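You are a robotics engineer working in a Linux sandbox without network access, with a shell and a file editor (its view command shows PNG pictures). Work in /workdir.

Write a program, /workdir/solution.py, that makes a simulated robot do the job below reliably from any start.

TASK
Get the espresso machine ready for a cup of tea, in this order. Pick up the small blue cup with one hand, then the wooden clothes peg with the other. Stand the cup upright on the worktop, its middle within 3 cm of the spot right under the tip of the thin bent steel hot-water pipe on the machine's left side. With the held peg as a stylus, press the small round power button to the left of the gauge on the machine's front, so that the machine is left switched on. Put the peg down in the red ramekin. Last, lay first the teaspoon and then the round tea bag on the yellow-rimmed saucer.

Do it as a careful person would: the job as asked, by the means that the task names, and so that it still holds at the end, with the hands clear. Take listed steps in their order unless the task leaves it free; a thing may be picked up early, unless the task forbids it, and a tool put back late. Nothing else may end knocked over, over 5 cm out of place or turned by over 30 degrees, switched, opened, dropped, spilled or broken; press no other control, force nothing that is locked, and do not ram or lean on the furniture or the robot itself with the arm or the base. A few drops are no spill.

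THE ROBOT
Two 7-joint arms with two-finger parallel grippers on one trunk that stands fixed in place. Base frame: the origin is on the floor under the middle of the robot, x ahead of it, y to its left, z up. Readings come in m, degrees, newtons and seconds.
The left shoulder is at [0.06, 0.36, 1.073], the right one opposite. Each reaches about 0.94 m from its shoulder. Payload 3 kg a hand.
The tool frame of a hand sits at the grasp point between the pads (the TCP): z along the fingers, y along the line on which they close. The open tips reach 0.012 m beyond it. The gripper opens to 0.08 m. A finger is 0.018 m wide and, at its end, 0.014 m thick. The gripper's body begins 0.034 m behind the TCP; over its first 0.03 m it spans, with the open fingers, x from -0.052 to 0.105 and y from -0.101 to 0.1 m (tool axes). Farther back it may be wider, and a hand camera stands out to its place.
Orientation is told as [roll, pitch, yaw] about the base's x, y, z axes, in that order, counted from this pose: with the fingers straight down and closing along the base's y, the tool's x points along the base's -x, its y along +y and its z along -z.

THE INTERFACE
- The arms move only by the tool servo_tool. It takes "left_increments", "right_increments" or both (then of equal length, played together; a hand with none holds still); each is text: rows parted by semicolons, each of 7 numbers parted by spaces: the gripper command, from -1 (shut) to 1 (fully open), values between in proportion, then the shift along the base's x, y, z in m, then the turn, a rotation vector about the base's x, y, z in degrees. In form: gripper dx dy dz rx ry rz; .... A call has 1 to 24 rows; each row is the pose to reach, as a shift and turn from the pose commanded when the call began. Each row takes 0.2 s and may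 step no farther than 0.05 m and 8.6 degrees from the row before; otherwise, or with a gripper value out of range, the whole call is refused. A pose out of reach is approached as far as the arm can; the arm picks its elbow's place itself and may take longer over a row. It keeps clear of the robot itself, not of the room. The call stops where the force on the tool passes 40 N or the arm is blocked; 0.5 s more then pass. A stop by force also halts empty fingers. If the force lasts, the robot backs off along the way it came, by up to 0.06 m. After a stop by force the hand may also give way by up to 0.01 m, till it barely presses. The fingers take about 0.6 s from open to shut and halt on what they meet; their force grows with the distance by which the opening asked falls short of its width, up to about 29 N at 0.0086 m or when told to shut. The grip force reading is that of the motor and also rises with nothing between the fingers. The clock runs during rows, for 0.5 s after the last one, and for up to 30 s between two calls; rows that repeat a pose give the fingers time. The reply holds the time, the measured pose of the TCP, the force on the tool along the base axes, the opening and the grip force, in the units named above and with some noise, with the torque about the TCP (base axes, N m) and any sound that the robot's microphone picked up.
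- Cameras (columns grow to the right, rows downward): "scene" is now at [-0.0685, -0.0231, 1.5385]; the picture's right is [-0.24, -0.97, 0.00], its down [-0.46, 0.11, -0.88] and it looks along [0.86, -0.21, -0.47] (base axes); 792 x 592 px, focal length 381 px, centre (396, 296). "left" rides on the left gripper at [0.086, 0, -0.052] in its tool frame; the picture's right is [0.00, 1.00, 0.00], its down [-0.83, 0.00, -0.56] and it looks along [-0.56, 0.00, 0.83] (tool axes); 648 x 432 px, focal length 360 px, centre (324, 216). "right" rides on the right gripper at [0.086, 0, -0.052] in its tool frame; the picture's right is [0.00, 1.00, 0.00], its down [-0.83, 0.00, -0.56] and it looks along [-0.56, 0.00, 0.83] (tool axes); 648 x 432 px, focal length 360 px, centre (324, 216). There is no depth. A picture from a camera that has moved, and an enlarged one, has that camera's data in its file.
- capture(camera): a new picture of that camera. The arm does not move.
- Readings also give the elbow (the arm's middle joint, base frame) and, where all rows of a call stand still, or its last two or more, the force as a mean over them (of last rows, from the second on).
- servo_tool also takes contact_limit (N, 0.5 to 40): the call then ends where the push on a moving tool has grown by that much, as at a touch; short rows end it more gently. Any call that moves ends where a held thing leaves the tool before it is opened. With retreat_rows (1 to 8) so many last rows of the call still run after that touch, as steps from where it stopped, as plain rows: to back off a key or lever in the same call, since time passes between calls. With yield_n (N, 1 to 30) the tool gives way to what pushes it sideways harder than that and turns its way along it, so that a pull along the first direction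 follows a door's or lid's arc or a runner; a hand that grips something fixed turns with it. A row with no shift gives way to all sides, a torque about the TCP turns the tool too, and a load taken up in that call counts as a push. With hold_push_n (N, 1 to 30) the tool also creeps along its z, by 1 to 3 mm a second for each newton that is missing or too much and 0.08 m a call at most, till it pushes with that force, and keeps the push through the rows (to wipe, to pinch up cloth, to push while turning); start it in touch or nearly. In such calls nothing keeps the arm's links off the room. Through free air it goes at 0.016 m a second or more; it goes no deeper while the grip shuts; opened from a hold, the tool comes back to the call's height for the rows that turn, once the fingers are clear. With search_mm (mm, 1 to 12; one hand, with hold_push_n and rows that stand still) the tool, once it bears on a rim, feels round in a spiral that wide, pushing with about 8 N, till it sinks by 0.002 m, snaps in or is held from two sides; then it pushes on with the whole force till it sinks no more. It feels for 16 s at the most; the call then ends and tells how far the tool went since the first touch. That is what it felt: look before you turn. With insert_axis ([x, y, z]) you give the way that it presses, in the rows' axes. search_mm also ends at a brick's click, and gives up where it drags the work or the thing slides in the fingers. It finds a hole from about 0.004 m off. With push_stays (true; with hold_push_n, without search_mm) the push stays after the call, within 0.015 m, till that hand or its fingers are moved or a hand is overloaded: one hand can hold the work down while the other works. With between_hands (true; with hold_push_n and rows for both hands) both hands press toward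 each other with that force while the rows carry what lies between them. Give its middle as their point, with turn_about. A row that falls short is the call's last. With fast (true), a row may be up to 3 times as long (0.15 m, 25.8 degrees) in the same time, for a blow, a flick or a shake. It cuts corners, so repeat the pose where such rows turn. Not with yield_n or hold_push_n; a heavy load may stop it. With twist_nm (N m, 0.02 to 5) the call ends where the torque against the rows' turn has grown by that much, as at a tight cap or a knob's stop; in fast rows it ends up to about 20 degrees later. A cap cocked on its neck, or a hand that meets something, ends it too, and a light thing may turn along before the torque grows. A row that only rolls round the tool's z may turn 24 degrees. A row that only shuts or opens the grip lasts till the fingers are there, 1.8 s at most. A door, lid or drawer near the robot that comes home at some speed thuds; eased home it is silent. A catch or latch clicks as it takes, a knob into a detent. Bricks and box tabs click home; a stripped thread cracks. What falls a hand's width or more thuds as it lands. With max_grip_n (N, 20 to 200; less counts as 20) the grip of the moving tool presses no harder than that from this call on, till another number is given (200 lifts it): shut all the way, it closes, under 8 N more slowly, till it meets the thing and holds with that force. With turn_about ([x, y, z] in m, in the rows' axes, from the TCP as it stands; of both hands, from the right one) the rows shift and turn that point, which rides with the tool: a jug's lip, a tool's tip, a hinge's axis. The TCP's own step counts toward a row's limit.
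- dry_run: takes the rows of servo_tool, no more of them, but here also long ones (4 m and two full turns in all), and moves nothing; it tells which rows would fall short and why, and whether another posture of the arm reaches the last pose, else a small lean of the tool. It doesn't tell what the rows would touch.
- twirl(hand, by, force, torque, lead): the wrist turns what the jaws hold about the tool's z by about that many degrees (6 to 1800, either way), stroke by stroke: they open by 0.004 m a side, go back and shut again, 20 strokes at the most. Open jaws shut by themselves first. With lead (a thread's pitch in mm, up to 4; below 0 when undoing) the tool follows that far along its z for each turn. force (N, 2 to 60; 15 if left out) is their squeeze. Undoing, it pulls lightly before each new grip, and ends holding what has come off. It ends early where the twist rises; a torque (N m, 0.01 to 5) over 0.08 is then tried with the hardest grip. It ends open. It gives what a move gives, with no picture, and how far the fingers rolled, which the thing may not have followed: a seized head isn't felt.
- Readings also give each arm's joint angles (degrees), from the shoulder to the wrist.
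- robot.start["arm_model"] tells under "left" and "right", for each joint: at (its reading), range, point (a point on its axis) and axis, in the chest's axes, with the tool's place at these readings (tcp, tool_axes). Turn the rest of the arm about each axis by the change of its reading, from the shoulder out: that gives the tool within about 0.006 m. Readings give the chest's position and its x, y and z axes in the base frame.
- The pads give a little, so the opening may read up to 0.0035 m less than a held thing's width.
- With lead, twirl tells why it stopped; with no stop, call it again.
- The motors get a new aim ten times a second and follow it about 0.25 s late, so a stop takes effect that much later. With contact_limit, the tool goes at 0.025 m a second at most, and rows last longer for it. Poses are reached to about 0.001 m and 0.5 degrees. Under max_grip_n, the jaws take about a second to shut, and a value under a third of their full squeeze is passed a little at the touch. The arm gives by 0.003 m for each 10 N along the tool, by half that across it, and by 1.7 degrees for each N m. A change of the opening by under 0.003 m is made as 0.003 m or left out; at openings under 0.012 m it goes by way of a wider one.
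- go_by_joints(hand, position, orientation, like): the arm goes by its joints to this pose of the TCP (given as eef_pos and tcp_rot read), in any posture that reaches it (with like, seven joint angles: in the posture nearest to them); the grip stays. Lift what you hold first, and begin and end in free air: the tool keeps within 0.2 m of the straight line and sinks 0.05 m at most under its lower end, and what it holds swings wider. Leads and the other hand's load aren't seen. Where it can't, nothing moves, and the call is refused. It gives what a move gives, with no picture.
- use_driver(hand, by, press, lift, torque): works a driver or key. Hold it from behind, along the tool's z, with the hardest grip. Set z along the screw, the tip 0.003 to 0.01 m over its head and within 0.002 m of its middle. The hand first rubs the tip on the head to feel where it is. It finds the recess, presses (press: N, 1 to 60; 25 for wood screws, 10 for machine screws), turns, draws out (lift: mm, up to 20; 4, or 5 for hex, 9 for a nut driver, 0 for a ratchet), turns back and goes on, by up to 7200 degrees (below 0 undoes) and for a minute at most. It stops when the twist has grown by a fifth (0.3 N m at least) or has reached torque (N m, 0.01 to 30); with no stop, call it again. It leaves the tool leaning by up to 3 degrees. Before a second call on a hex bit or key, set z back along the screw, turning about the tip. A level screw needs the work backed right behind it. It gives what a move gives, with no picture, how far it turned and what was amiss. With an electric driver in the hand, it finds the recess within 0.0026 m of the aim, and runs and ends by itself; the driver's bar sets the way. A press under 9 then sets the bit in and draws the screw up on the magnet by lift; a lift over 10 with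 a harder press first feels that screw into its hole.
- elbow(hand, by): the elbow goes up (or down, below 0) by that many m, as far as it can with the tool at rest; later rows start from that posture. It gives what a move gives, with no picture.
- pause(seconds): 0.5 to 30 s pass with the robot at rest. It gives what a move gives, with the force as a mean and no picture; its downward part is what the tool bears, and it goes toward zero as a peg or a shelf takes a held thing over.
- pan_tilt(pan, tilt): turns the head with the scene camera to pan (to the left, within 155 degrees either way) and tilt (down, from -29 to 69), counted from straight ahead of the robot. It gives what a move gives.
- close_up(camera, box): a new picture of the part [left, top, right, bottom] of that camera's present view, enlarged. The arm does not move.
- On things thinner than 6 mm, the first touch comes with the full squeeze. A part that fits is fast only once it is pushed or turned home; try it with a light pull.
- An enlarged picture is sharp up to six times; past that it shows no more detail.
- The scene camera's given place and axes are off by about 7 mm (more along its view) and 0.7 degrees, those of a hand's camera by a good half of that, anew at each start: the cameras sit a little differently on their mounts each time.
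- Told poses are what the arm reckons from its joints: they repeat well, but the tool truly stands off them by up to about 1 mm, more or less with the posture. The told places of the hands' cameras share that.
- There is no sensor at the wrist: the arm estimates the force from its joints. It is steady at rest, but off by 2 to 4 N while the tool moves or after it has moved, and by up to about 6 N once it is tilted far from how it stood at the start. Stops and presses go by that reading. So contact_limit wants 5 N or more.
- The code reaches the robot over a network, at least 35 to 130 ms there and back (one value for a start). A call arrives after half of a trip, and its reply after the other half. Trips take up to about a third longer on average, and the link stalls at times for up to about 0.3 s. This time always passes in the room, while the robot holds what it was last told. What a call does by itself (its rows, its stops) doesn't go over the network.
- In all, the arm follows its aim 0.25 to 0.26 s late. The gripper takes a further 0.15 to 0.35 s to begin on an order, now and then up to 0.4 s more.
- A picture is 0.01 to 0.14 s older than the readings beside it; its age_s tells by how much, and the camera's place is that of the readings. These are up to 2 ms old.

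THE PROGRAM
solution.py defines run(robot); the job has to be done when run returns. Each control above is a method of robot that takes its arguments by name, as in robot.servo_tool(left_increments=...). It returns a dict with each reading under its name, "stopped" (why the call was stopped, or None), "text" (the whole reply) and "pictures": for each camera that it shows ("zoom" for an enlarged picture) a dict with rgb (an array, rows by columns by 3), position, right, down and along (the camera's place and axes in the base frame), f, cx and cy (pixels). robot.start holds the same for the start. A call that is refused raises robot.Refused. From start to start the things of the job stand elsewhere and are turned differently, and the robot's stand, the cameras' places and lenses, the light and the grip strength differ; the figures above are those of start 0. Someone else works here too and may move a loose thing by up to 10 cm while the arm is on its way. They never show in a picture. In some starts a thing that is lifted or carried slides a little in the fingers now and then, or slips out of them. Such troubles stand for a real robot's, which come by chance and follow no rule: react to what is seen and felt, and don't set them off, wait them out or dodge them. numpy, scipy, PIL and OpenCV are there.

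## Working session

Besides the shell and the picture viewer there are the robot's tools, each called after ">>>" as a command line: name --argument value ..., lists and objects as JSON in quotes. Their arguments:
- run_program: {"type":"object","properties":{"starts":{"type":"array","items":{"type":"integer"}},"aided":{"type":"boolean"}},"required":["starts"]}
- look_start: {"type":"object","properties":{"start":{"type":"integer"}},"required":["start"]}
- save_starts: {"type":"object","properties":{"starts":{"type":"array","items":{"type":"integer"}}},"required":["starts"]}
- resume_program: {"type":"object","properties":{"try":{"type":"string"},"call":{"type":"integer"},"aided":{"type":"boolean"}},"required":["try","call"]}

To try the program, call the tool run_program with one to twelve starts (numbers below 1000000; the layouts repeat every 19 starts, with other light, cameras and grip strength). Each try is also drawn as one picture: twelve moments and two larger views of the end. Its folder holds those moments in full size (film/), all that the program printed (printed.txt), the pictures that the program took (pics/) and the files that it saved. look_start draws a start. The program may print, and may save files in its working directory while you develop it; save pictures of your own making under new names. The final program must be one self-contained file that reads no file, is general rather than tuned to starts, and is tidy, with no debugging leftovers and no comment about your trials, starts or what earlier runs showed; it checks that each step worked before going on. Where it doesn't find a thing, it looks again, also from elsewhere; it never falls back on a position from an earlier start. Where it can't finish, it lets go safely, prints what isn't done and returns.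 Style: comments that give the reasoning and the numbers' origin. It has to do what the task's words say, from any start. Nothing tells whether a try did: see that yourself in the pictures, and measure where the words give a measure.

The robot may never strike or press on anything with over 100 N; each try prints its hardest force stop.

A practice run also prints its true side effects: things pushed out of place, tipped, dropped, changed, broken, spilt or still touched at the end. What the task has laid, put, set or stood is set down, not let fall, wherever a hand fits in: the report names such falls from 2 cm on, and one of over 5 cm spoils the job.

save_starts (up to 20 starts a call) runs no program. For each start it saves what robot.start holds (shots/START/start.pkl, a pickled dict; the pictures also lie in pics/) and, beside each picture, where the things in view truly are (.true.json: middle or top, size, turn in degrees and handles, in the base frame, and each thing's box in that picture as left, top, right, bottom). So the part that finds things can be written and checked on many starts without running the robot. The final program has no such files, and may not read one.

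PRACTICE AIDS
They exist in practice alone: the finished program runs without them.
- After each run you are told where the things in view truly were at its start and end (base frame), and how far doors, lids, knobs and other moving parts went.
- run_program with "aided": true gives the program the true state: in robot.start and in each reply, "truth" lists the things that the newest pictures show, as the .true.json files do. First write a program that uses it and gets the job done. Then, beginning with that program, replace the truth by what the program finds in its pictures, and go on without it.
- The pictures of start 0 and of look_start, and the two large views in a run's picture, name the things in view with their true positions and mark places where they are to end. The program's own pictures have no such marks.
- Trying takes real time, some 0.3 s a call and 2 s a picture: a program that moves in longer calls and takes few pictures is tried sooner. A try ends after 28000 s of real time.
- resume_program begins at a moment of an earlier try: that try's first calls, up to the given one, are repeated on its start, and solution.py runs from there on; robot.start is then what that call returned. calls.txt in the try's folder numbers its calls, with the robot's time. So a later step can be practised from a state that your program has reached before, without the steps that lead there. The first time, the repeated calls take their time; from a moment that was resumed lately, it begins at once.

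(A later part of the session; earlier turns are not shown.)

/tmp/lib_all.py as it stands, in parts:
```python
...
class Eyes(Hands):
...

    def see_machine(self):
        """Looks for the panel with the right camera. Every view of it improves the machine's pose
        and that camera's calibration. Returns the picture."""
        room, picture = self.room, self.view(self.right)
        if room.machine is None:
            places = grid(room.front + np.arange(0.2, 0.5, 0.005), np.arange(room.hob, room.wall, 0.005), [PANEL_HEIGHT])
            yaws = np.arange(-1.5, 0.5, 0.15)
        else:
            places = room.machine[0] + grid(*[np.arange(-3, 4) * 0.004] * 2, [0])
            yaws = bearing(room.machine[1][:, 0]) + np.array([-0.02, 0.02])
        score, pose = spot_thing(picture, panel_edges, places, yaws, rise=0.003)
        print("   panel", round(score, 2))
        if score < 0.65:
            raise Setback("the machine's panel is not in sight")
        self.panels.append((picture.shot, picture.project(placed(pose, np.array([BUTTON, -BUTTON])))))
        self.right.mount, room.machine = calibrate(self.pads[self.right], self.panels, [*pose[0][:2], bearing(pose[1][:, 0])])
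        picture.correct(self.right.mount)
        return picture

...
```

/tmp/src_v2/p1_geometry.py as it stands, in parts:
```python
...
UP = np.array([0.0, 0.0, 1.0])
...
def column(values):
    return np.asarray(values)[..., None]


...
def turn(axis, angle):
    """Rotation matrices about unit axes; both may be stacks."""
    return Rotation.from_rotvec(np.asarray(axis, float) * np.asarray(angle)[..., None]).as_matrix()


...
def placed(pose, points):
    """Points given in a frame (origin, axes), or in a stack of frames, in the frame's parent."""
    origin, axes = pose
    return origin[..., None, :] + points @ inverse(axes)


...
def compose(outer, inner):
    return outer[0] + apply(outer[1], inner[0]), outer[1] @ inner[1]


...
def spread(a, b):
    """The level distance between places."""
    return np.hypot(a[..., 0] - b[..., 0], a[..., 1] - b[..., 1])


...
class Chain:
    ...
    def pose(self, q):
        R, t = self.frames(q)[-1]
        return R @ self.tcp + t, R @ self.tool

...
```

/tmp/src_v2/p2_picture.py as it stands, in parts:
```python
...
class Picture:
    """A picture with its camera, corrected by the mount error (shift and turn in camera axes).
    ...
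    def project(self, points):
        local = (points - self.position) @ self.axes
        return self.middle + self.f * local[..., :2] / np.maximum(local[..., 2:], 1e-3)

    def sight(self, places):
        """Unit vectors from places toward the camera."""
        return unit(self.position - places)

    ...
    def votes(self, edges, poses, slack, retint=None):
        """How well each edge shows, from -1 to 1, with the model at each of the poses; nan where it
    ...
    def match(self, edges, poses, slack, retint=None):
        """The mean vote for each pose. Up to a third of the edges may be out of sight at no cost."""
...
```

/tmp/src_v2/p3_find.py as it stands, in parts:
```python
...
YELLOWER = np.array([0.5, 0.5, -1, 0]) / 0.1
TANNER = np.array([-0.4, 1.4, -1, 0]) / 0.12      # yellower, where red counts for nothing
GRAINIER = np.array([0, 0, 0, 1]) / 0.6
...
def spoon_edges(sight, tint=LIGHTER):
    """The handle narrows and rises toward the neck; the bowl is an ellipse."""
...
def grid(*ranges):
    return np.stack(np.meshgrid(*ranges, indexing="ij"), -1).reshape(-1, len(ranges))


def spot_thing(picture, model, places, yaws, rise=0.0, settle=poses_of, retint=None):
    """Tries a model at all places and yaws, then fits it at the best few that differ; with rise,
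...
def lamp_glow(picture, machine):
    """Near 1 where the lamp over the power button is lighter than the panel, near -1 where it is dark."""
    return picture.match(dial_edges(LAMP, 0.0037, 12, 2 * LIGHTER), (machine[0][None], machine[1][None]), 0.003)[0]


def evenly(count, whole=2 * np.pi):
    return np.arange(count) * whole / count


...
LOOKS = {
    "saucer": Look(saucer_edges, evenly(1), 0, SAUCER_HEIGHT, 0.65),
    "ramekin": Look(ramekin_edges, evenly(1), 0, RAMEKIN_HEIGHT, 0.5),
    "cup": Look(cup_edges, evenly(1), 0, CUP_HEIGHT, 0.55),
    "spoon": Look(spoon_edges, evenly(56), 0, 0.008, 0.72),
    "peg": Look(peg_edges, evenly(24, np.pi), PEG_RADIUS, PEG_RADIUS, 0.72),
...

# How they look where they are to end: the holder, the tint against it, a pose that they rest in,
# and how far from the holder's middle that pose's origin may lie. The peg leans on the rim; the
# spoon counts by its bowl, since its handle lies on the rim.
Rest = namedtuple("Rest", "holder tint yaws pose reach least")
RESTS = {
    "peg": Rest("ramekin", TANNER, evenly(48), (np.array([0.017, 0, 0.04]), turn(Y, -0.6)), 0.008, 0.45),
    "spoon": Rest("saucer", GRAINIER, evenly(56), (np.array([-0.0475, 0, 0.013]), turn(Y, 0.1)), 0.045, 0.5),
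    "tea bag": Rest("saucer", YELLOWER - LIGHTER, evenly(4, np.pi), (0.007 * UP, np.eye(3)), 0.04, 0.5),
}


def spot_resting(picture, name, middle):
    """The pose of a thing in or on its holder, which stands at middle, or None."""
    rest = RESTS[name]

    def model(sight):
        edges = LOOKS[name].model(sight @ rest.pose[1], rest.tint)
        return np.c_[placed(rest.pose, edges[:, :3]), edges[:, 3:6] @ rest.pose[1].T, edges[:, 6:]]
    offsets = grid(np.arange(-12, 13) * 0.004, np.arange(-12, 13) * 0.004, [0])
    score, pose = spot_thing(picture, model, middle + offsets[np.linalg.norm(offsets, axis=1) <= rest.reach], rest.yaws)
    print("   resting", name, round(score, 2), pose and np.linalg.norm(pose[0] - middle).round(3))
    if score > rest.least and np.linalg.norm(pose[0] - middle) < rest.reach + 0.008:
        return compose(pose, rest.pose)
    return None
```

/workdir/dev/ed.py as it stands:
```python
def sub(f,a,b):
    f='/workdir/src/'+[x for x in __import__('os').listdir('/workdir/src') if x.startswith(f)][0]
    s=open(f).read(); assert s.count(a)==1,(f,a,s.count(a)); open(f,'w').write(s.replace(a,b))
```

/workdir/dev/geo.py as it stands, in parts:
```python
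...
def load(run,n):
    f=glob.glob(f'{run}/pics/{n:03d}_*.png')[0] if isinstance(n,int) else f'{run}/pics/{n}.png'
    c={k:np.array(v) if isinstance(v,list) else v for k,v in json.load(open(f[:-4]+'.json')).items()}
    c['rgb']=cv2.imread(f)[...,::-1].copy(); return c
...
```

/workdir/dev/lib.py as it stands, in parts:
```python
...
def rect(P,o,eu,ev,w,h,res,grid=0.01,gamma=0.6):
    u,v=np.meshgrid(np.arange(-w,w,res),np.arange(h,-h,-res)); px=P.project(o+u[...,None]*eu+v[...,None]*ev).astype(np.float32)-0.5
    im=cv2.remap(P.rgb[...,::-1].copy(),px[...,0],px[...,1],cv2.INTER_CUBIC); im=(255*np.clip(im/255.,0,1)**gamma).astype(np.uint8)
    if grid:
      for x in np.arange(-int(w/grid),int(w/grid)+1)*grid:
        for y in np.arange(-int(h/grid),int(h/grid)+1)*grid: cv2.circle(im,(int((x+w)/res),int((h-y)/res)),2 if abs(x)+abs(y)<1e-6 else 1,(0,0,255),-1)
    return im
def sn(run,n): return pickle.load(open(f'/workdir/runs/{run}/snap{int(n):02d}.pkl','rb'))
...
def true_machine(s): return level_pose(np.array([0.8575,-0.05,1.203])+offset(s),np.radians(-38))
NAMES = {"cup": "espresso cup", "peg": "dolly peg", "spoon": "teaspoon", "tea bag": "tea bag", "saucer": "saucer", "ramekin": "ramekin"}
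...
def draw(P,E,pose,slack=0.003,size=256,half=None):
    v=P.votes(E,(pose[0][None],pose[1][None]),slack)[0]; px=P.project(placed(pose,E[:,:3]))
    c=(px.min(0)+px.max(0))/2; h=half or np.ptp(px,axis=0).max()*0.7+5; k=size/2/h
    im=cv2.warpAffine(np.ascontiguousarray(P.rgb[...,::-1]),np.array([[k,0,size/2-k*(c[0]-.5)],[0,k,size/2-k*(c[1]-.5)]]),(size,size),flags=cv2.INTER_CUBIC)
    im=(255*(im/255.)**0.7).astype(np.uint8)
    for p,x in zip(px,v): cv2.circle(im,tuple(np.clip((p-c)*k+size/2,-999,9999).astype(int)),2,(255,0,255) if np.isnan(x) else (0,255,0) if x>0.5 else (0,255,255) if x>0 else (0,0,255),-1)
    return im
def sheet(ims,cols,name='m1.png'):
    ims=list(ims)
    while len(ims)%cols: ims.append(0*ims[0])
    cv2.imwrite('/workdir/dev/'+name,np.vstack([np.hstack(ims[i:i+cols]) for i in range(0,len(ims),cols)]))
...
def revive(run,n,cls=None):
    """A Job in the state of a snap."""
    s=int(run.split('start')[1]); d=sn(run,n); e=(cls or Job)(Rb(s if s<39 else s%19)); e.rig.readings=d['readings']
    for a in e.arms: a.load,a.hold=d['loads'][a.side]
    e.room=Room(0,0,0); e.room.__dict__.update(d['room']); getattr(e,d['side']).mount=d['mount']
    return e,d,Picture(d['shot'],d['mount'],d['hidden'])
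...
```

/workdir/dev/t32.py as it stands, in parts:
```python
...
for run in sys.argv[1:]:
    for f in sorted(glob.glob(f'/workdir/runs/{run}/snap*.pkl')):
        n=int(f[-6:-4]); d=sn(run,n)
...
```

>>> run_program --starts '[50,51,52,53,55,56]' --aided true

```text
start 50: the program ran to its end; ended at 233 s after 124 calls; force stops 0; side effects: none; picture: runs/012_start50/film.png
truly, at the start (base frame, m): espresso cup middle [0.713, -0.166, 0.949], turned 0.0 degrees; dolly peg middle [0.702, 0.076, 0.926], turned 50.0 degrees; hot water spout spot top [0.827, 0.016, 0.92], turned 0.0 degrees; espresso power button middle [0.874, -0.07, 1.203], slid to -0.0 (shut 0.0, open 0.003); ramekin middle [0.65, -0.038, 0.943], turned -176.0 degrees; teaspoon middle [0.808, -0.266, 0.927], turned 84.0 degrees; saucer middle [0.64, -0.28, 0.929], turned 0.0 degrees; tea bag middle [0.61, -0.17, 0.925]; fridge door middle [0.561, 0.524, 1.486], turned to 0.0 degrees (shut 0.0, open 100.0)
truly, at the end (base frame, m): espresso cup middle [0.825, 0.022, 0.949], turned 56.0 degrees; dolly peg middle [0.643, -0.057, 0.961], turned -18.0 degrees; hot water spout spot top [0.827, 0.016, 0.92], turned 0.0 degrees; espresso power button middle [0.874, -0.07, 1.203], slid to -0.0 (shut 0.0, open 0.003); ramekin middle [0.65, -0.038, 0.943], turned -176.0 degrees; teaspoon middle [0.614, -0.283, 0.94], turned 46.0 degrees; saucer middle [0.64, -0.28, 0.929], turned 0.0 degrees; tea bag middle [0.659, -0.302, 0.933]; fridge door middle [0.561, 0.524, 1.486], turned to 0.0 degrees (shut 0.0, open 100.0)
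truly, parts that move: espresso power button slides from 0 (shut) to 3 (open) mm: -0 at the start, -0 to 3 on the way, -0 at the end; fridge door turns from 0 (shut) to 100 (open) degrees: 0 at the start, 0 to 0 on the way, 0 at the end; hot water dial turns from 0 (shut) to 90 (open) degrees: 0 at the start, 0 to 0 on the way, 0 at the end; group head clamp slides from 0 (shut) to 9 (open) mm: 0 at the start, 0 to 0 on the way, 0 at the end; kettle lid turns from 0 (shut) to 82 (open) degrees: -0 at the start, -0 to -0 on the way, -0 at the end; brew button slides from 0 (shut) to 3 (open) mm: -0 at the start, -0 to -0 on the way, -0 at the end; kettle switch turns from 0 (shut) to 14 (open) degrees: 0 at the start, 0 to 0 on the way, 0 at the end; cutlery top drawer slides from 0 (shut) to 420 (open) mm: 0 at the start, 0 to 0 on the way, 0 at the end
stopped 28 stopped in row 2 (left hand): the held thing left the tool; the commanded pose is now the measured one
Setback: the peg slipped out of the fingers.
TRUE moved peg [0.702 0.076 0.926] [0.701, 0.072, 0.926] 0
stopped 73 stopped in row 3 (left hand): the force on the tool changed by as much as was asked; the commanded pose now lies on the
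All done.
cpu 39

start 51: the program ran to its end; ended at 219 s after 123 calls; force stops 0; side effects: none; picture: runs/012_start51/film.png
truly, at the start (base frame, m): espresso cup middle [0.715, -0.063, 0.949], turned 0.0 degrees; dolly peg middle [0.725, 0.162, 0.926], turned -33.0 degrees; hot water spout spot top [0.827, 0.116, 0.92], turned 0.0 degrees; ramekin middle [0.601, 0.173, 0.943], turned -44.0 degrees; teaspoon middle [0.77, -0.19, 0.927], turned 0.0 degrees; saucer middle [0.64, -0.18, 0.929], turned 0.0 degrees; tea bag middle [0.61, -0.07, 0.925]; fridge door middle [0.561, 0.624, 1.486], turned to 0.0 degrees (shut 0.0, open 100.0)
truly, at the end (base frame, m): espresso cup middle [0.836, 0.123, 0.949], turned 39.0 degrees; dolly peg middle [0.591, 0.157, 0.959], turned -33.0 degrees; hot water spout spot top [0.827, 0.116, 0.92], turned 0.0 degrees; ramekin middle [0.601, 0.172, 0.943], turned -44.0 degrees; teaspoon middle [0.657, -0.185, 0.94], turned 147.0 degrees; saucer middle [0.64, -0.18, 0.929], turned 0.0 degrees; tea bag middle [0.631, -0.205, 0.933]
truly, parts that move: fridge door turns from 0 (shut) to 100 (open) degrees: 0 at the start, 0 to 0 on the way, 0 at the end; hot water dial turns from 0 (shut) to 90 (open) degrees: 0 at the start, 0 to 0 on the way, 0 at the end; group head clamp slides from 0 (shut) to 9 (open) mm: 0 at the start, 0 to 0 on the way, 0 at the end; kettle lid turns from 0 (shut) to 82 (open) degrees: -0 at the start, -0 to -0 on the way, -0 at the end; espresso power button slides from 0 (shut) to 3 (open) mm: -0 at the start, -0 to 2.6 on the way, -0 at the end; brew button slides from 0 (shut) to 3 (open) mm: -0 at the start, -0 to -0 on the way, -0 at the end; cutlery top drawer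 slides from 0 (shut) to 420 (open) mm: 0 at the start, 0 to 0 on the way, 0 at the end; kettle switch turns from 0 (shut) to 14 (open) degrees: 0 at the start, 0 to 0 on the way, 0 at the end
Setback: the machine is still off.
stopped 69 stopped in row 3 (left hand): the force on the tool changed by as much as was asked; the commanded pose now lies on the
TRUE hold off spoon tool mm [ 2.  -2.9 -4.2] 89 open 0.0024
All done.
cpu 28

start 52: the program ran to its end; ended at 257 s after 127 calls; force stops 0; side effects: none; picture: runs/012_start52/film.png
truly, at the start (base frame, m): espresso cup middle [0.71, -0.056, 0.949], turned 0.0 degrees; dolly peg middle [0.724, 0.131, 0.926], turned -47.0 degrees; hot water spout spot top [0.827, 0.116, 0.92], turned 0.0 degrees; espresso power button middle [0.874, 0.03, 1.203], slid to -0.0 (shut 0.0, open 0.003); ramekin middle [0.617, 0.212, 0.943], turned 82.0 degrees; teaspoon middle [0.764, -0.152, 0.927], turned 35.0 degrees; saucer middle [0.597, -0.205, 0.929], turned 9.0 degrees; tea bag middle [0.61, -0.07, 0.925]; fridge door middle [0.561, 0.624, 1.486], turned to 0.0 degrees (shut 0.0, open 100.0)
truly, at the end (base frame, m): espresso cup middle [0.836, 0.124, 0.949], turned 35.0 degrees; dolly peg middle [0.606, 0.219, 0.957], turned -104.0 degrees; hot water spout spot top [0.827, 0.116, 0.92], turned 0.0 degrees; ramekin middle [0.617, 0.212, 0.943], turned 82.0 degrees; teaspoon middle [0.624, -0.215, 0.936], turned 149.0 degrees; saucer middle [0.597, -0.205, 0.929], turned 9.0 degrees; tea bag middle [0.586, -0.232, 0.933]
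truly, parts that move: espresso power button slides from 0 (shut) to 3 (open) mm: -0 at the start, -0 to 2.6 on the way, -0 at the end; fridge door turns from 0 (shut) to 100 (open) degrees: 0 at the start, 0 to 0 on the way, 0 at the end; hot water dial turns from 0 (shut) to 90 (open) degrees: 0 at the start, 0 to 0 on the way, 0 at the end; group head clamp slides from 0 (shut) to 9 (open) mm: 0 at the start, 0 to 0 on the way, 0 at the end; kettle lid turns from 0 (shut) to 82 (open) degrees: -0 at the start, -0 to -0 on the way, -0 at the end; brew button slides from 0 (shut) to 3 (open) mm: -0 at the start, -0 to -0 on the way, -0 at the end; cutlery top drawer slides from 0 (shut) to 420 (open) mm: 0 at the start, 0 to 0 on the way, 0 at the end; kettle switch turns from 0 (shut) to 14 (open) degrees: 0 at the start, 0 to 0 on the way, 0 at the end
stopped 37 stopped in row 1 (right hand): the force on the tool changed by as much as was asked; the commanded pose now lies on th
stopped 78 stopped (right hand): the held thing left the tool; the commanded pose is now the measured one
Setback: the spoon slipped out of the fingers.
TRUE moved spoon [ 0.764 -0.152  0.927] [0.694, -0.18, 0.928] 176
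glance ('spoon',) sau 0.90 2mm | cup 0.46 - | cup* 0.46 - | spo* 0.46 144mm -17d WRONG | tea 1.00 2mm 0.3s
Setback: the spoon is not where it was.
All done.
cpu 53

start 53: the program ran to its end; ended at 252 s after 126 calls; force stops 0; side effects: none; picture: runs/012_start53/film.png
truly, at the start (base frame, m): espresso cup middle [0.684, 0.091, 0.949], turned 0.0 degrees; dolly peg middle [0.694, 0.229, 0.926], turned 122.0 degrees; hot water spout spot top [0.777, 0.166, 0.92], turned 0.0 degrees; espresso power button middle [0.824, 0.08, 1.203], slid to -0.0 (shut 0.0, open 0.003); ramekin middle [0.554, 0.174, 0.943], turned -112.0 degrees; teaspoon middle [0.749, -0.08, 0.927], turned -145.0 degrees; saucer middle [0.59, -0.13, 0.929], turned 0.0 degrees; tea bag middle [0.56, -0.02, 0.925]
truly, at the end (base frame, m): espresso cup middle [0.778, 0.167, 0.949], turned 25.0 degrees; dolly peg middle [0.54, 0.166, 0.96], turned 116.0 degrees; hot water spout spot top [0.777, 0.166, 0.92], turned 0.0 degrees; ramekin middle [0.554, 0.174, 0.943], turned -112.0 degrees; teaspoon middle [0.615, -0.128, 0.94], turned 157.0 degrees; saucer middle [0.59, -0.13, 0.929], turned 0.0 degrees; tea bag middle [0.578, -0.162, 0.933]
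truly, parts that move: espresso power button slides from 0 (shut) to 3 (open) mm: -0 at the start, -0 to 3 on the way, -0 at the end; brew button slides from 0 (shut) to 3 (open) mm: -0 at the start, -0 to -0 on the way, -0 at the end; hot water dial turns from 0 (shut) to 90 (open) degrees: 0 at the start, 0 to 0 on the way, 0 at the end; group head clamp slides from 0 (shut) to 9 (open) mm: 0 at the start, 0 to 0 on the way, 0 at the end; kettle lid turns from 0 (shut) to 82 (open) degrees: -0 at the start, -0 to -0 on the way, -0 at the end; kettle switch turns from 0 (shut) to 14 (open) degrees: 0 at the start, 0 to 0 on the way, 0 at the end; cutlery top drawer slides from 0 (shut) to 420 (open) mm: 0 at the start, 0 to 0 on the way, 0 at the end; far hob knob turns from 0 (shut) to 160 (open) degrees: 0 at the start, 0 to 0 on the way, 0 at the end
TRUE hold off peg tool mm [-7.3 -0.6  0.7] 15 open 0.0133
TRUE hold off peg tool mm [-8.2 -0.3  0.9] 23 open 0.0133
stopped 77 stopped (right hand): the held thing left the tool; the commanded pose is now the measured one
Setback: the spoon slipped out of the fingers.
TRUE moved spoon [ 0.749 -0.08   0.927] [0.753, -0.076, 0.927] 0
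All done.
cpu 48

start 55: the program ran to its end; ended at 218 s after 120 calls; force stops 0; side effects: none; picture: runs/012_start55/film.png
truly, at the start (base frame, m): espresso cup middle [0.75, -0.281, 0.949], turned 0.0 degrees; dolly peg middle [0.619, 0.164, 0.926], turned 34.0 degrees; hot water spout spot top [0.777, 0.066, 0.92], turned 0.0 degrees; espresso power button middle [0.824, -0.02, 1.203], slid to -0.0 (shut 0.0, open 0.003); ramekin middle [0.638, -0.08, 0.943], turned 144.0 degrees; teaspoon middle [0.759, -0.215, 0.927], turned -172.0 degrees; saucer middle [0.59, -0.23, 0.929], turned 0.0 degrees; tea bag middle [0.56, -0.12, 0.925]; hot water dial middle [0.841, 0.08, 1.203], turned to 0.0 degrees (shut 0.0, open 90.0)
truly, at the end (base frame, m): espresso cup middle [0.78, 0.074, 0.949], turned 30.0 degrees; dolly peg middle [0.645, -0.1, 0.96], turned 24.0 degrees; espresso power button middle [0.824, -0.019, 1.203], slid to -0.0 (shut 0.0, open 0.003); ramekin middle [0.639, -0.083, 0.943], turned 144.0 degrees; teaspoon middle [0.563, -0.236, 0.94], turned 51.0 degrees; saucer middle [0.59, -0.23, 0.929], turned 0.0 degrees; tea bag middle [0.607, -0.252, 0.933]; fridge door middle [0.511, 0.574, 1.486], turned to 0.0 degrees (shut 0.0, open 100.0)
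truly, parts that move: espresso power button slides from 0 (shut) to 3 (open) mm: -0 at the start, -0 to 3 on the way, -0 at the end; hot water dial turns from 0 (shut) to 90 (open) degrees: 0 at the start, 0 to 0 on the way, 0 at the end; fridge door turns from 0 (shut) to 100 (open) degrees: 0 at the start, 0 to 0 on the way, 0 at the end; brew button slides from 0 (shut) to 3 (open) mm: -0 at the start, -0 to -0 on the way, -0 at the end; group head clamp slides from 0 (shut) to 9 (open) mm: 0 at the start, 0 to 0 on the way, 0 at the end; kettle lid turns from 0 (shut) to 82 (open) degrees: -0 at the start, -0 to -0 on the way, -0 at the end; kettle switch turns from 0 (shut) to 14 (open) degrees: 0 at the start, 0 to 0 on the way, 0 at the end; far hob knob turns from 0 (shut) to 160 (open) degrees: 0 at the start, 0 to 0 on the way, 0 at the end
TRUE hold off peg tool mm [ 3.6 -0.   1.7] 49 open 0.0133
TRUE hold off peg tool mm [ 5.  -0.2  2. ] 49 open 0.0133
TRUE hold off peg tool mm [4.3 0.  2.1] 40 open 0.0133
All done.
cpu 29

start 56: the program ran to its end; ended at 195 s after 111 calls; force stops 0; side effects: none; picture: runs/012_start56/film.png
truly, at the start (base frame, m): espresso cup middle [0.708, -0.129, 0.949], turned 0.0 degrees; dolly peg middle [0.636, 0.111, 0.926], turned -157.0 degrees; hot water spout spot top [0.827, 0.016, 0.92], turned 0.0 degrees; ramekin middle [0.585, -0.018, 0.943], turned 20.0 degrees; teaspoon middle [0.788, -0.274, 0.927], turned 98.0 degrees; saucer middle [0.606, -0.299, 0.929], turned -174.0 degrees; tea bag middle [0.61, -0.17, 0.925]
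truly, at the end (base frame, m): espresso cup middle [0.831, 0.019, 0.949], turned 16.0 degrees; dolly peg middle [0.577, -0.03, 0.959], turned 144.0 degrees; hot water spout spot top [0.827, 0.016, 0.92], turned 0.0 degrees; ramekin middle [0.585, -0.018, 0.943], turned 19.0 degrees; teaspoon middle [0.579, -0.306, 0.94], turned 55.0 degrees; saucer middle [0.606, -0.299, 0.929], turned -174.0 degrees; tea bag middle [0.622, -0.315, 0.933]; fridge door middle [0.561, 0.524, 1.486], turned to 0.0 degrees (shut 0.0, open 100.0)
truly, parts that move: fridge door turns from 0 (shut) to 100 (open) degrees: 0 at the start, 0 to 0 on the way, 0 at the end; hot water dial turns from 0 (shut) to 90 (open) degrees: 0 at the start, 0 to 0 on the way, 0 at the end; group head clamp slides from 0 (shut) to 9 (open) mm: 0 at the start, 0 to 0 on the way, 0 at the end; kettle lid turns from 0 (shut) to 82 (open) degrees: -0 at the start, -0 to -0 on the way, -0 at the end; espresso power button slides from 0 (shut) to 3 (open) mm: -0 at the start, -0 to 3 on the way, -0 at the end; brew button slides from 0 (shut) to 3 (open) mm: -0 at the start, -0 to -0 on the way, -0 at the end; cutlery top drawer slides from 0 (shut) to 420 (open) mm: 0 at the start, 0 to 0 on the way, 0 at the end; kettle switch turns from 0 (shut) to 14 (open) degrees: 0 at the start, 0 to 0 on the way, 0 at the end
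All done.
cpu 26
```

```bash
cd /workdir; grep -h -E "press|lamp|heard|peg hold|stopped" runs/012_start51/log.txt | cut -c1-150; echo; grep -h -E "press|lamp|heard" runs/011_start45/log.txt | cut -c1-150; echo;  grep -h -E " press |lamp|heard" runs/012_start52/log.txt | cut -c1-150; sed -n '/slipped/,/DONE/p' runs/012_start52/log.txt | cut -c1-170
```

```text
  plan left press the button [-0.023 -0.006 -1.131] gap 0.0358 q [ 30.  33.  -3.  77.   6.  10. -99.] 0.4s
   peg hold 0.6 [ 0.0011  0.001  -0.0038]
   press -0.004 -1.0 None
   press -0.002 0.7 None
   heard 52 click
   press 0.0 4.1 click
   peg hold 0.6 [ 0.     -0.0005  0.0019]
   lamp -1.0
  plan left press the button [-0.012  0.004 -1.14 ] gap 0.0359 q [ 29.  33.  -2.  77.   6.  10. -99.] 0.4s
   peg hold 0.59 [ 0.0009 -0.0009 -0.0131]
   press -0.004 3.1 None
   press -0.002 4.4 None
   heard 61 click
   press 0.0 7.2 click
   peg hold 0.58 [ 0.      0.0001 -0.0056]
   lamp 1.0
   peg hold 0.66 [ 0.0011 -0.0002  0.0056]
   stopped 69 stopped in row 3 (left hand): the force on the tool changed by as much as was asked; the commanded pose now lies on the row's line, as f

  plan left press the button [-0.065  0.049 -1.386] gap 0.0208 q [  67.   41.  -46.   73.  126.   15. -187.] 0.4s
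   press -0.004 0.6 None
   press -0.002 0.5 None
   press 0.0 2.1 None
   heard 52 click
   press 0.002 0.6 click
   lamp -1.0
  plan left press the button [-0.034  0.011 -1.34 ] gap 0.0286 q [  71.   43.  -52.   75.  120.   16. -179.] 0.5s
   press -0.004 -2.6 None
   press -0.002 -2.0 None
   press 0.0 -0.5 None
   heard 62 click
   press 0.002 0.6 click
   lamp 1.0

  plan left press the button [ 0.008 -0.002 -1.119] gap 0.0359 q [ 16.  33.  14.  78. -15.  11. -88.] 0.4s
   press -0.004 1.2 None
   press -0.002 1.0 None
   press 0.0 1.6 None
   heard 53 click
   press 0.002 3.4 click
   lamp 1.0
Setback: the spoon slipped out of the fingers.
 snap 14 call 81 t 160.7 right ['locate', 'take']
   TRUE moved spoon [ 0.764 -0.152  0.927] [0.694, -0.18, 0.928] 176
   resting spoon 0.5 0.04
   glance ('spoon',) sau 0.90 2mm | cup 0.46 - | cup* 0.46 - | spo* 0.46 144mm -17d WRONG | tea 1.00 2mm 0.3s
  plan right take the spoon [ 0.007 -0.567  0.014  0.049  0.253  0.003  1.093  0.445] gap 0.0076 q [ 21.  13.  -4. 121. -37.  59. -55.] 1.5s
 snap 15 call 84 t 165.6 right ['approach', 'take']
   resting spoon 0.47 0.045
   resting spoon 0.47 0.045
   glance ('spoon',) sau 0.78 1mm | spo* 0.54 - | tea* 0.28 - 2.6s
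Setback: the spoon is not where it was.
 snap 16 call 86 t 170.2 right ['locate', 'take']
   resting spoon 0.47 0.043
   glance ('spoon',) sau 0.88 2mm | spo* 0.91 1mm 4d | tea 0.36 - | tea* 0.48 - 17.9s
  plan right take the spoon [-0.019  0.145  0.002  0.009 -0.336  0.002  0.002  0.411] gap 0.0075 q [ 22.  29. -11.  98.  17.  56.  68.] 1.5s
 snap 17 call 89 t 194.7 right ['approach', 'take']
   resting spoon 0.41 0.037
   glance ('spoon',) sau 0.72 1mm | spo 0.74 3mm 2d | tea* 0.61 - 0.6s
  took spoon 0.0064
  plan right put the spoon down [ 2.443 -0.448] gap 0.0274 q [ 21.  18.  -8. 112.  11.  55.  47.] 0.7s
 snap 18 call 97 t 207.3 right ['look', 'approach']
   glance ('saucer',) sau 0.91 1mm | tea 0.56 - | tea* 0.56 - 0.2s
 snap 19 call 102 t 215.4 right ['rests', 'deliver']
   glance ('saucer',) sau 0.92 2mm | tea 0.50 - | tea* 0.50 - 0.2s
   resting spoon 0.58 0.018
DONE lay the teaspoon on the saucer 215.4
```

```bash
cd /workdir/dev; cat > t34.py <<'E'
from lib import *
ims=[]
for run in ('012_start51','011_start45'):
    for f in sorted(glob.glob(f'/workdir/runs/{run}/snap*.pkl')):
        n=int(f[-6:-4]); d=sn(run,n)
        if d['tag']!='see_machine': continue
        e,d,P=revive(run,n); M=true_machine(int(run.split('start')[1]))
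        im=rect(P,placed(M,np.array([[-0.02,0.003,0.005]]))[0],M[1][:,0],UP,0.05,0.035,0.0005,grid=0,gamma=1)
        cv2.putText(im,f'{run[-2:]} #{n} {lamp_glow(P,M):.1f}',(3,134),0,0.5,(0,0,255),1); ims.append(im)
sheet(ims,6)
ims=[]
for n in (14,15,16,17,19):
    e,d,P=revive('012_start52',n); c=np.array(d['truth']['saucer']['centre'])
    ims.append(rect(P,c+[0.04,0,0],X,Y,0.14,0.09,0.0007,grid=0,gamma=0.8))
sheet(ims,3,'m2.png')
E
python3 t34.py; python3 -c "
import cv2,numpy as np
a=cv2.imread('m1.png');b=cv2.imread('m2.png');w=max(a.shape[1],b.shape[1])
p=lambda x:np.pad(x,((0,0),(0,w-x.shape[1]),(0,0)))
cv2.imwrite('m1.png',np.vstack([p(a),p(b)]))"
```

```text
(no output)
```

View /workdir/dev/m1.png

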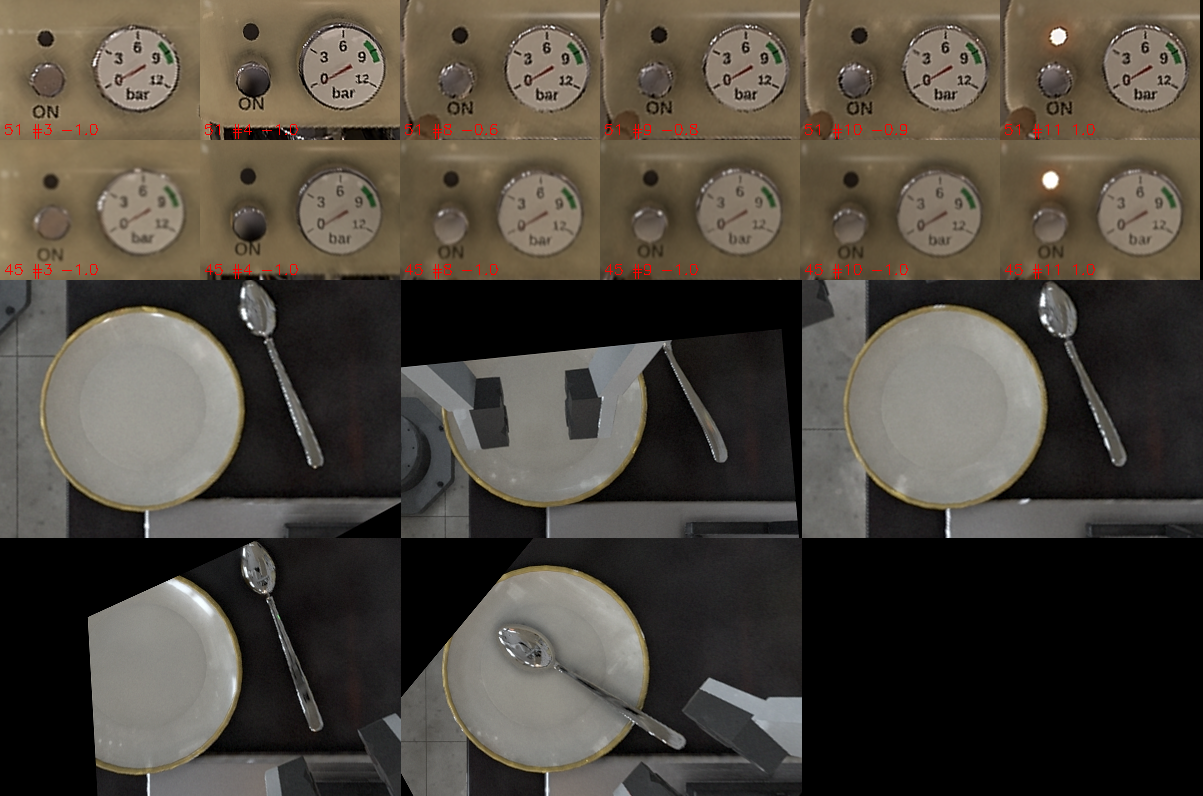

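```bash
cd /workdir/dev; cat > t35.py <<'E'
# in-place checks: true and false scores over all snaps
from lib import *
import lib,io,contextlib
def cases(pattern):
    for run in sorted(glob.glob('/workdir/runs/'+pattern)):
        run=run.split('/')[-1]
        for f in sorted(glob.glob(f'/workdir/runs/{run}/snap*.pkl')):
            n=int(f[-6:-4]); d=sn(run,n)
            if not d.get('room') or not d['truth'] or 'loads' not in d: continue
            e,d,P=revive(run,n); r=e.room
            for name,rest in RESTS.items():
                h=d['truth'].get(rest.holder); t=d['truth'].get(NAMES[name])
                if not h or rest.holder not in r.things or name in (e.left.load,e.right.load): continue
                c=r.things[rest.holder][0]
                if not (np.abs(P.project(c[None])[0]-[324,216])<[280,190]).all() or P.sight(c)[2]<0.5 or np.linalg.norm(P.position-c)>0.5: continue
                on=bool(t) and spread(np.array(t['centre']),c)<0.05
                yield run,n,name,on,P,r,c,t,d['tag']
def parts(P,name,pose):
    E=LOOKS[name].model(P.sight(pose[0])@pose[1],RESTS[name].tint); v=P.votes(E,(pose[0][None],pose[1][None]),0.002)[0]; return v
if __name__=='__main__':
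  out=[]
  for run,n,name,on,P,r,c,t,tag in cases(sys.argv[1]):
    rest=RESTS[name]; lib.RESTS[name]=rest._replace(least=0.0); o=io.StringIO()
    with contextlib.redirect_stdout(o): pose=spot_resting(P,name,c)
    lib.RESTS[name]=rest; sc=float(o.getvalue().split()[-2])
    v=parts(P,name,pose) if pose else np.zeros(39)
    out.append((run,n,name,on,tag,sc,np.nan_to_num(v[22:]).mean(),np.nan_to_num(v[:22]).mean(),pose and t and spread(pose[0],np.array(t['centre']))))
  pickle.dump(out,open('/tmp/t35_'+sys.argv[1][:3]+'.pkl','wb'))
E
(python3 t35.py '011_*' & python3 t35.py '012_*'; wait); python3 - <<'E'
import pickle,numpy as np
o=pickle.load(open('/tmp/t35_011.pkl','rb'))+pickle.load(open('/tmp/t35_012.pkl','rb'))
for name in ('peg','spoon','tea bag'):
    for on in (True,False):
        x=[r for r in o if r[2]==name and r[3]==on]; x.sort(key=lambda r:r[5]*(1 if on else -1))
        print(name,on,len(x),'median',np.median([r[5] for r in x]))
        for r in x[:7]: print('   ',r[0][4:],r[1],r[4],r[5],*(['bowl %.2f handle %.2f'%r[6:8]] if name=='spoon' else []), r[8] and round(r[8],3))
x=[r for r in o if r[2]=='spoon']; print('bowl true',np.sort([r[6] for r in x if r[3]]).round(2)[:12],'false',np.sort([r[6] for r in x if not r[3]]).round(2)[-12:])
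E
```

```text
peg True 60 median 0.695
    start55 15 look 0.0 None
    start56 15 approach 0.37 0.01
    start49 23 locate 0.55 0.002
    start39 16 approach 0.57 0.014
    start50 21 rests 0.57 0.003
    start55 24 locate 0.59 0.005
    start50 20 locate 0.61 0.005
peg False 9 median 0.3
    start50 6 approach 0.48 None
    start52 6 approach 0.38 None
    start50 6 approach 0.34 0.109
    start50 8 approach 0.3 0.117
    start56 6 approach 0.3 None
    start51 6 approach 0.22 0.113
    start53 6 approach 0.22 0.133
spoon True 59 median 0.6
    start52 22 rests 0.49 bowl 0.39 handle 0.54 0.01
    start39 20 rests 0.5 bowl 0.46 handle 0.50 0.001
    start52 21 look 0.5 bowl 0.49 handle 0.14 0.079
    start52 23 rests 0.5 bowl 0.40 handle 0.55 0.01
    start39 18 rests 0.52 bowl 0.57 handle 0.46 0.002
    start46 18 rests 0.52 bowl 0.56 handle 0.22 0.099
    start46 17 rests 0.53 bowl 0.64 handle 0.43 0.004
spoon False 27 median 0.37
    start39 13 approach 0.56 bowl 0.13 handle 0.56 0.053
    start50 18 locate 0.55 bowl 0.00 handle 0.00 None
    start52 14 locate 0.5 bowl 0.05 handle 0.79 0.144
    start52 15 approach 0.47 bowl 0.13 handle 0.44 0.16
    start52 16 locate 0.47 bowl 0.03 handle 0.82 0.146
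    start52 5 approach 0.46 bowl 0.01 handle 0.60 0.152
    start50 5 approach 0.45 bowl 0.10 handle 0.45 0.157
tea bag True 35 median 0.77
    start47 17 rests 0.65 0.003
    start49 18 rests 0.66 0.003
    start49 19 rests 0.66 0.004
    start49 20 rests 0.66 0.004
    start52 22 rests 0.67 0.0
    start52 23 rests 0.67 0.001
    start52 24 rests 0.67 0.001
tea bag False 51 median 0.26
    start55 13 rests 0.65 0.111
    start46 13 look 0.59 0.099
    start50 18 approach 0.58 0.102
    start52 18 look 0.58 0.121
    start45 18 rests 0.57 0.082
    start55 17 approach 0.57 0.086
    start51 16 look 0.56 0.094
bowl true [0.   0.36 0.39 0.4  0.4  0.42 0.43 0.44 0.46 0.46 0.48 0.49] false [0.05 0.06 0.07 0.08 0.1  0.11 0.11 0.13 0.13 0.18 0.21 0.32]
```

```bash
cd /workdir/dev; cat > t36.py <<'E'
from t35 import *
import lib
C=[c for p in('011_*','012_*') for c in cases(p) if c[2]!='peg']
pickle.dump([(run,n,name,on,Picture(P.shot,np.zeros(6)).shot,P.position,P.axes,P.hidden,r.__dict__,c,t,tag) for run,n,name,on,P,r,c,t,tag in C],open('/tmp/c36.pkl','wb'))
def diffs(P,E,pose,slack):
    out=[]
    for k in range(4):
        F=E.copy(); F[:,7:]=np.eye(4)[k]*0.01; out.append(np.arctanh(P.votes(F,(pose[0][None],pose[1][None]),slack)[0])*100)
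    return np.array(out).T
import io,contextlib
R={}
for run,n,name,on,P,r,c,t,tag in C:
    if not on or tag!='rests': continue
    with contextlib.redirect_stdout(io.StringIO()): pose=spot_resting(P,name,c)
    if not pose or spread(pose[0],np.array(t['centre']))>0.012: continue
    E=LOOKS[name].model(UP); pts=placed(pose,E[:,:3]); rad=spread(pts,c)
    for slack in (0.002,0.004,0.006):
        D=diffs(P,E,pose,slack); F=np.c_[D[:,:3].mean(1),D[:,:2].mean(1)-D[:,2],D[:,3]]
        for part,m in ((('bowl',np.arange(39)>=22),('handle on',(np.arange(39)<22)&(rad<0.06)),('handle off',(np.arange(39)<22)&(rad>0.076))) if name=='spoon' else (('bag',rad<0.06),)):
            R.setdefault((part,slack),[]).append(F[m])
for k,v in sorted(R.items()):
    v=np.concatenate(v); print(k,len(v),*[f'{n} {np.nanpercentile(v[:,i],[10,50,90]).round(2)}' for i,n in enumerate(('light','yellow','grain'))])
E
python3 t36.py
```

```text
('bag', 0.002) 816 light [-0.28 -0.05  0.14] yellow [0.03 0.11 0.15] grain [-0.52 -0.12  0.46]
('bag', 0.004) 816 light [-0.27 -0.1   0.1 ] yellow [0.08 0.12 0.15] grain [-0.5  -0.16  0.32]
('bag', 0.006) 816 light [-0.26 -0.13  0.06] yellow [0.09 0.12 0.15] grain [-0.43 -0.07  0.21]
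('bowl', 0.002) 680 light [-0.28 -0.    0.36] yellow [-0.07 -0.01  0.09] grain [0.08 0.6  1.21]
('bowl', 0.004) 680 light [-0.3  -0.02  0.36] yellow [-0.08 -0.02  0.08] grain [0.06 0.66 1.17]
('bowl', 0.006) 680 light [-0.35 -0.1   0.22] yellow [-0.08 -0.03  0.07] grain [0.16 0.77 1.18]
('handle off', 0.002) 212 light [-0.12  0.01  0.38] yellow [-0.04  0.    0.04] grain [-0.05  0.42  1.66]
('handle off', 0.004) 212 light [-0.81  0.12  0.61] yellow [-0.02  0.01  0.04] grain [-0.01  0.53  1.27]
('handle off', 0.006) 212 light [-0.44  0.22  0.58] yellow [-0.02  0.01  0.04] grain [-0.28  0.62  1.13]
('handle on', 0.002) 530 light [-0.27 -0.08  0.21] yellow [-0.06  0.    0.05] grain [0.01 0.53 1.24]
('handle on', 0.004) 530 light [-0.29 -0.08  0.15] yellow [-0.06 -0.    0.04] grain [0.1  0.67 1.23]
('handle on', 0.006) 530 light [-0.29 -0.1   0.11] yellow [-0.05 -0.01  0.03] grain [0.14 0.62 1.1 ]
```

```bash
cd /workdir/dev; python3 - <<'E'
from ed import sub
s=open('/workdir/src/p3_find.py').read()
i=s.index('# How they look where they are to end')
s=s[:i]+'''# How they look where they are to end: the holder, the tint against it, a pose that they rest in,
# and how far from the holder's middle that pose's origin and the edges that count may lie. The peg
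# leans on the rim. The spoon counts by its bowl, and the saucer's rim has edges of its own.
Rest = namedtuple("Rest", "holder tint yaws pose reach within least")
RESTS = {
    "peg": Rest("ramekin", TANNER, evenly(48), (np.array([0.017, 0, 0.04]), turn(Y, -0.6)), 0.008, 1, 0.45),
    "spoon": Rest("saucer", GRAINIER, evenly(56), (np.array([-0.0475, 0, 0.013]), turn(Y, 0.1)), 0.045, 0.06, 0.4),
    "tea bag": Rest("saucer", YELLOWER * 1.3, evenly(4, np.pi), (0.007 * UP, np.eye(3)), 0.04, 0.06, 0.5),
}


def spot_resting(picture, name, middle):
    """The pose of a thing in or on its holder, which stands at middle, or None."""
    rest = RESTS[name]

    def model(sight):
        edges = LOOKS[name].model(sight @ rest.pose[1], rest.tint)
        return np.c_[placed(rest.pose, edges[:, :3]), edges[:, 3:6] @ rest.pose[1].T, edges[:, 6:]]

    def retint(places, tints):
        return np.where(column(spread(places, middle)) < rest.within, tints, np.nan)
    places = middle + grid(np.arange(-12, 13) * 0.004, np.arange(-12, 13) * 0.004, [0])
    score, pose = spot_thing(picture, model, places[spread(places, middle) <= rest.reach], rest.yaws, retint=retint)
    print("   resting", name, round(score, 2), pose and np.linalg.norm(pose[0] - middle).round(3))
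    if score > rest.least and spread(pose[0], middle) < rest.reach + 0.008:
        return compose(pose, rest.pose)
    return None
'''
open('/workdir/src/p3_find.py','w').write(s)
E
cat > t37.py <<'E'
from lib import *
import lib,io,contextlib
out=[]
for run,n,name,on,shot,pos,axes,hidden,rd,c,t,tag in pickle.load(open('/tmp/c36.pkl','rb')):
    if name!=sys.argv[1]: continue
    P=Picture(shot,np.zeros(6),hidden); P.position,P.axes=pos,axes
    rest=RESTS[name]; lib.RESTS[name]=rest._replace(least=0.0); o=io.StringIO()
    with contextlib.redirect_stdout(o): pose=spot_resting(P,name,c)
    lib.RESTS[name]=rest; sc=float(o.getvalue().split()[-2]); s5=0
    if pose:
        E=LOOKS[name].model(UP,rest.tint); s5=P.match(E,(pose[0][None],pose[1][None]),0.005,lambda pl,ti: np.where(column(spread(pl,c))<rest.within,ti,np.nan))[0]
    out.append((run[4:],n,on,tag,sc,round(float(s5),2),pose and t and round(spread(pose[0],np.array(t['centre'])),3)))
for on in (True,False):
    x=[r for r in out if r[2]==on]; x.sort(key=lambda r:r[4]*(1 if on else -1))
    print(sys.argv[1],on,len(x),'median',np.median([r[4] for r in x]),np.median([r[5] for r in x]),'s5',np.sort([r[5] for r in x])[::1 if on else -1][:8])
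    for r in x[:6]: print('   ',*r)
    if on: print('   far off:',[r for r in x if r[6] and r[6]>0.015])
E
(python3 t37.py spoon >/tmp/a.txt & python3 t37.py 'tea bag' > /tmp/b.txt; wait); cat /tmp/a.txt /tmp/b.txt
```

```text
spoon True 59 median 0.66 0.7 s5 [0.5  0.53 0.53 0.53 0.54 0.54 0.57 0.58]
    start52 22 True rests 0.47 0.67 0.011
    start49 18 True rests 0.53 0.62 0.023
    start49 20 True rests 0.54 0.57 0.023
    start55 23 True cup_stands 0.55 0.53 0.002
    start47 16 True look 0.56 0.53 0.004
    start53 19 True rests 0.57 0.68 0.001
   far off: [('start49', 18, np.True_, 'rests', 0.53, 0.62, np.float64(0.023)), ('start49', 20, np.True_, 'rests', 0.54, 0.57, np.float64(0.023)), ('start46', 14, np.True_, 'rests', 0.59, 0.6, np.float64(0.093)), ('start46', 18, np.True_, 'rests', 0.61, 0.61, np.float64(0.017)), ('start52', 21, np.True_, 'look', 0.64, 0.65, np.float64(0.017))]
spoon False 27 median 0.0 0.0 s5 [0.38 0.28 0.25 0.24 0.24 0.23 0.21 0.21]
    start50 5 False approach 0.37 0.38 0.165
    start55 13 False rests 0.37 0.21 0.225
    start50 5 False approach 0.33 0.14 0.167
    start50 25 False locate 0.31 0.28 0.126
    start52 5 False approach 0.28 0.13 0.116
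    start50 19 False locate 0.27 0.25 0.027
tea bag True 35 median 0.91 0.93 s5 [0.89 0.89 0.89 0.89 0.9  0.9  0.9  0.91]
    start47 17 True rests 0.86 0.9 0.0
    start47 18 True rests 0.87 0.9 0.0
    start47 19 True rests 0.87 0.89 0.0
    start49 18 True rests 0.88 0.89 0.0
    start49 19 True rests 0.88 0.89 0.0
    start49 20 True rests 0.88 0.89 0.0
   far off: []
tea bag False 51 median 0.0 0.0 s5 [0.39 0.36 0.34 0.34 0.31 0.27 0.24 0.24]
    start55 16 False rests 0.45 0.31 0.085
    start51 16 False look 0.43 0.36 0.095
    start39 14 False look 0.4 0.23 0.103
    start49 15 False rests 0.35 0.39 0.121
    start55 17 False approach 0.34 0.14 0.123
    start46 13 False look 0.31 0.22 0.125
```

```bash
cd /workdir/dev; cat > t38.py <<'E'
from lib import *
ims=[]
want=[('011_start46',14),('011_start46',18),('011_start49',18),('012_start52',21),('012_start52',22),('012_start55',23)]
for run,n,name,on,shot,pos,axes,hidden,rd,c,t,tag in pickle.load(open('/tmp/c36.pkl','rb')):
    if name!='spoon' or (run,n) not in want: continue
    P=Picture(shot,np.zeros(6),hidden); P.position,P.axes=pos,axes
    pose=spot_resting(P,name,c); ims.append(draw(P,spoon_edges(UP,GRAINIER),pose,0.002,330))
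sheet(ims,3)
E
python3 t38.py
```

```text
   resting spoon 0.59 0.029
   resting spoon 0.61 0.049
   resting spoon 0.53 0.044
   resting spoon 0.64 0.014
   resting spoon 0.47 0.013
   resting spoon 0.55 0.03
```

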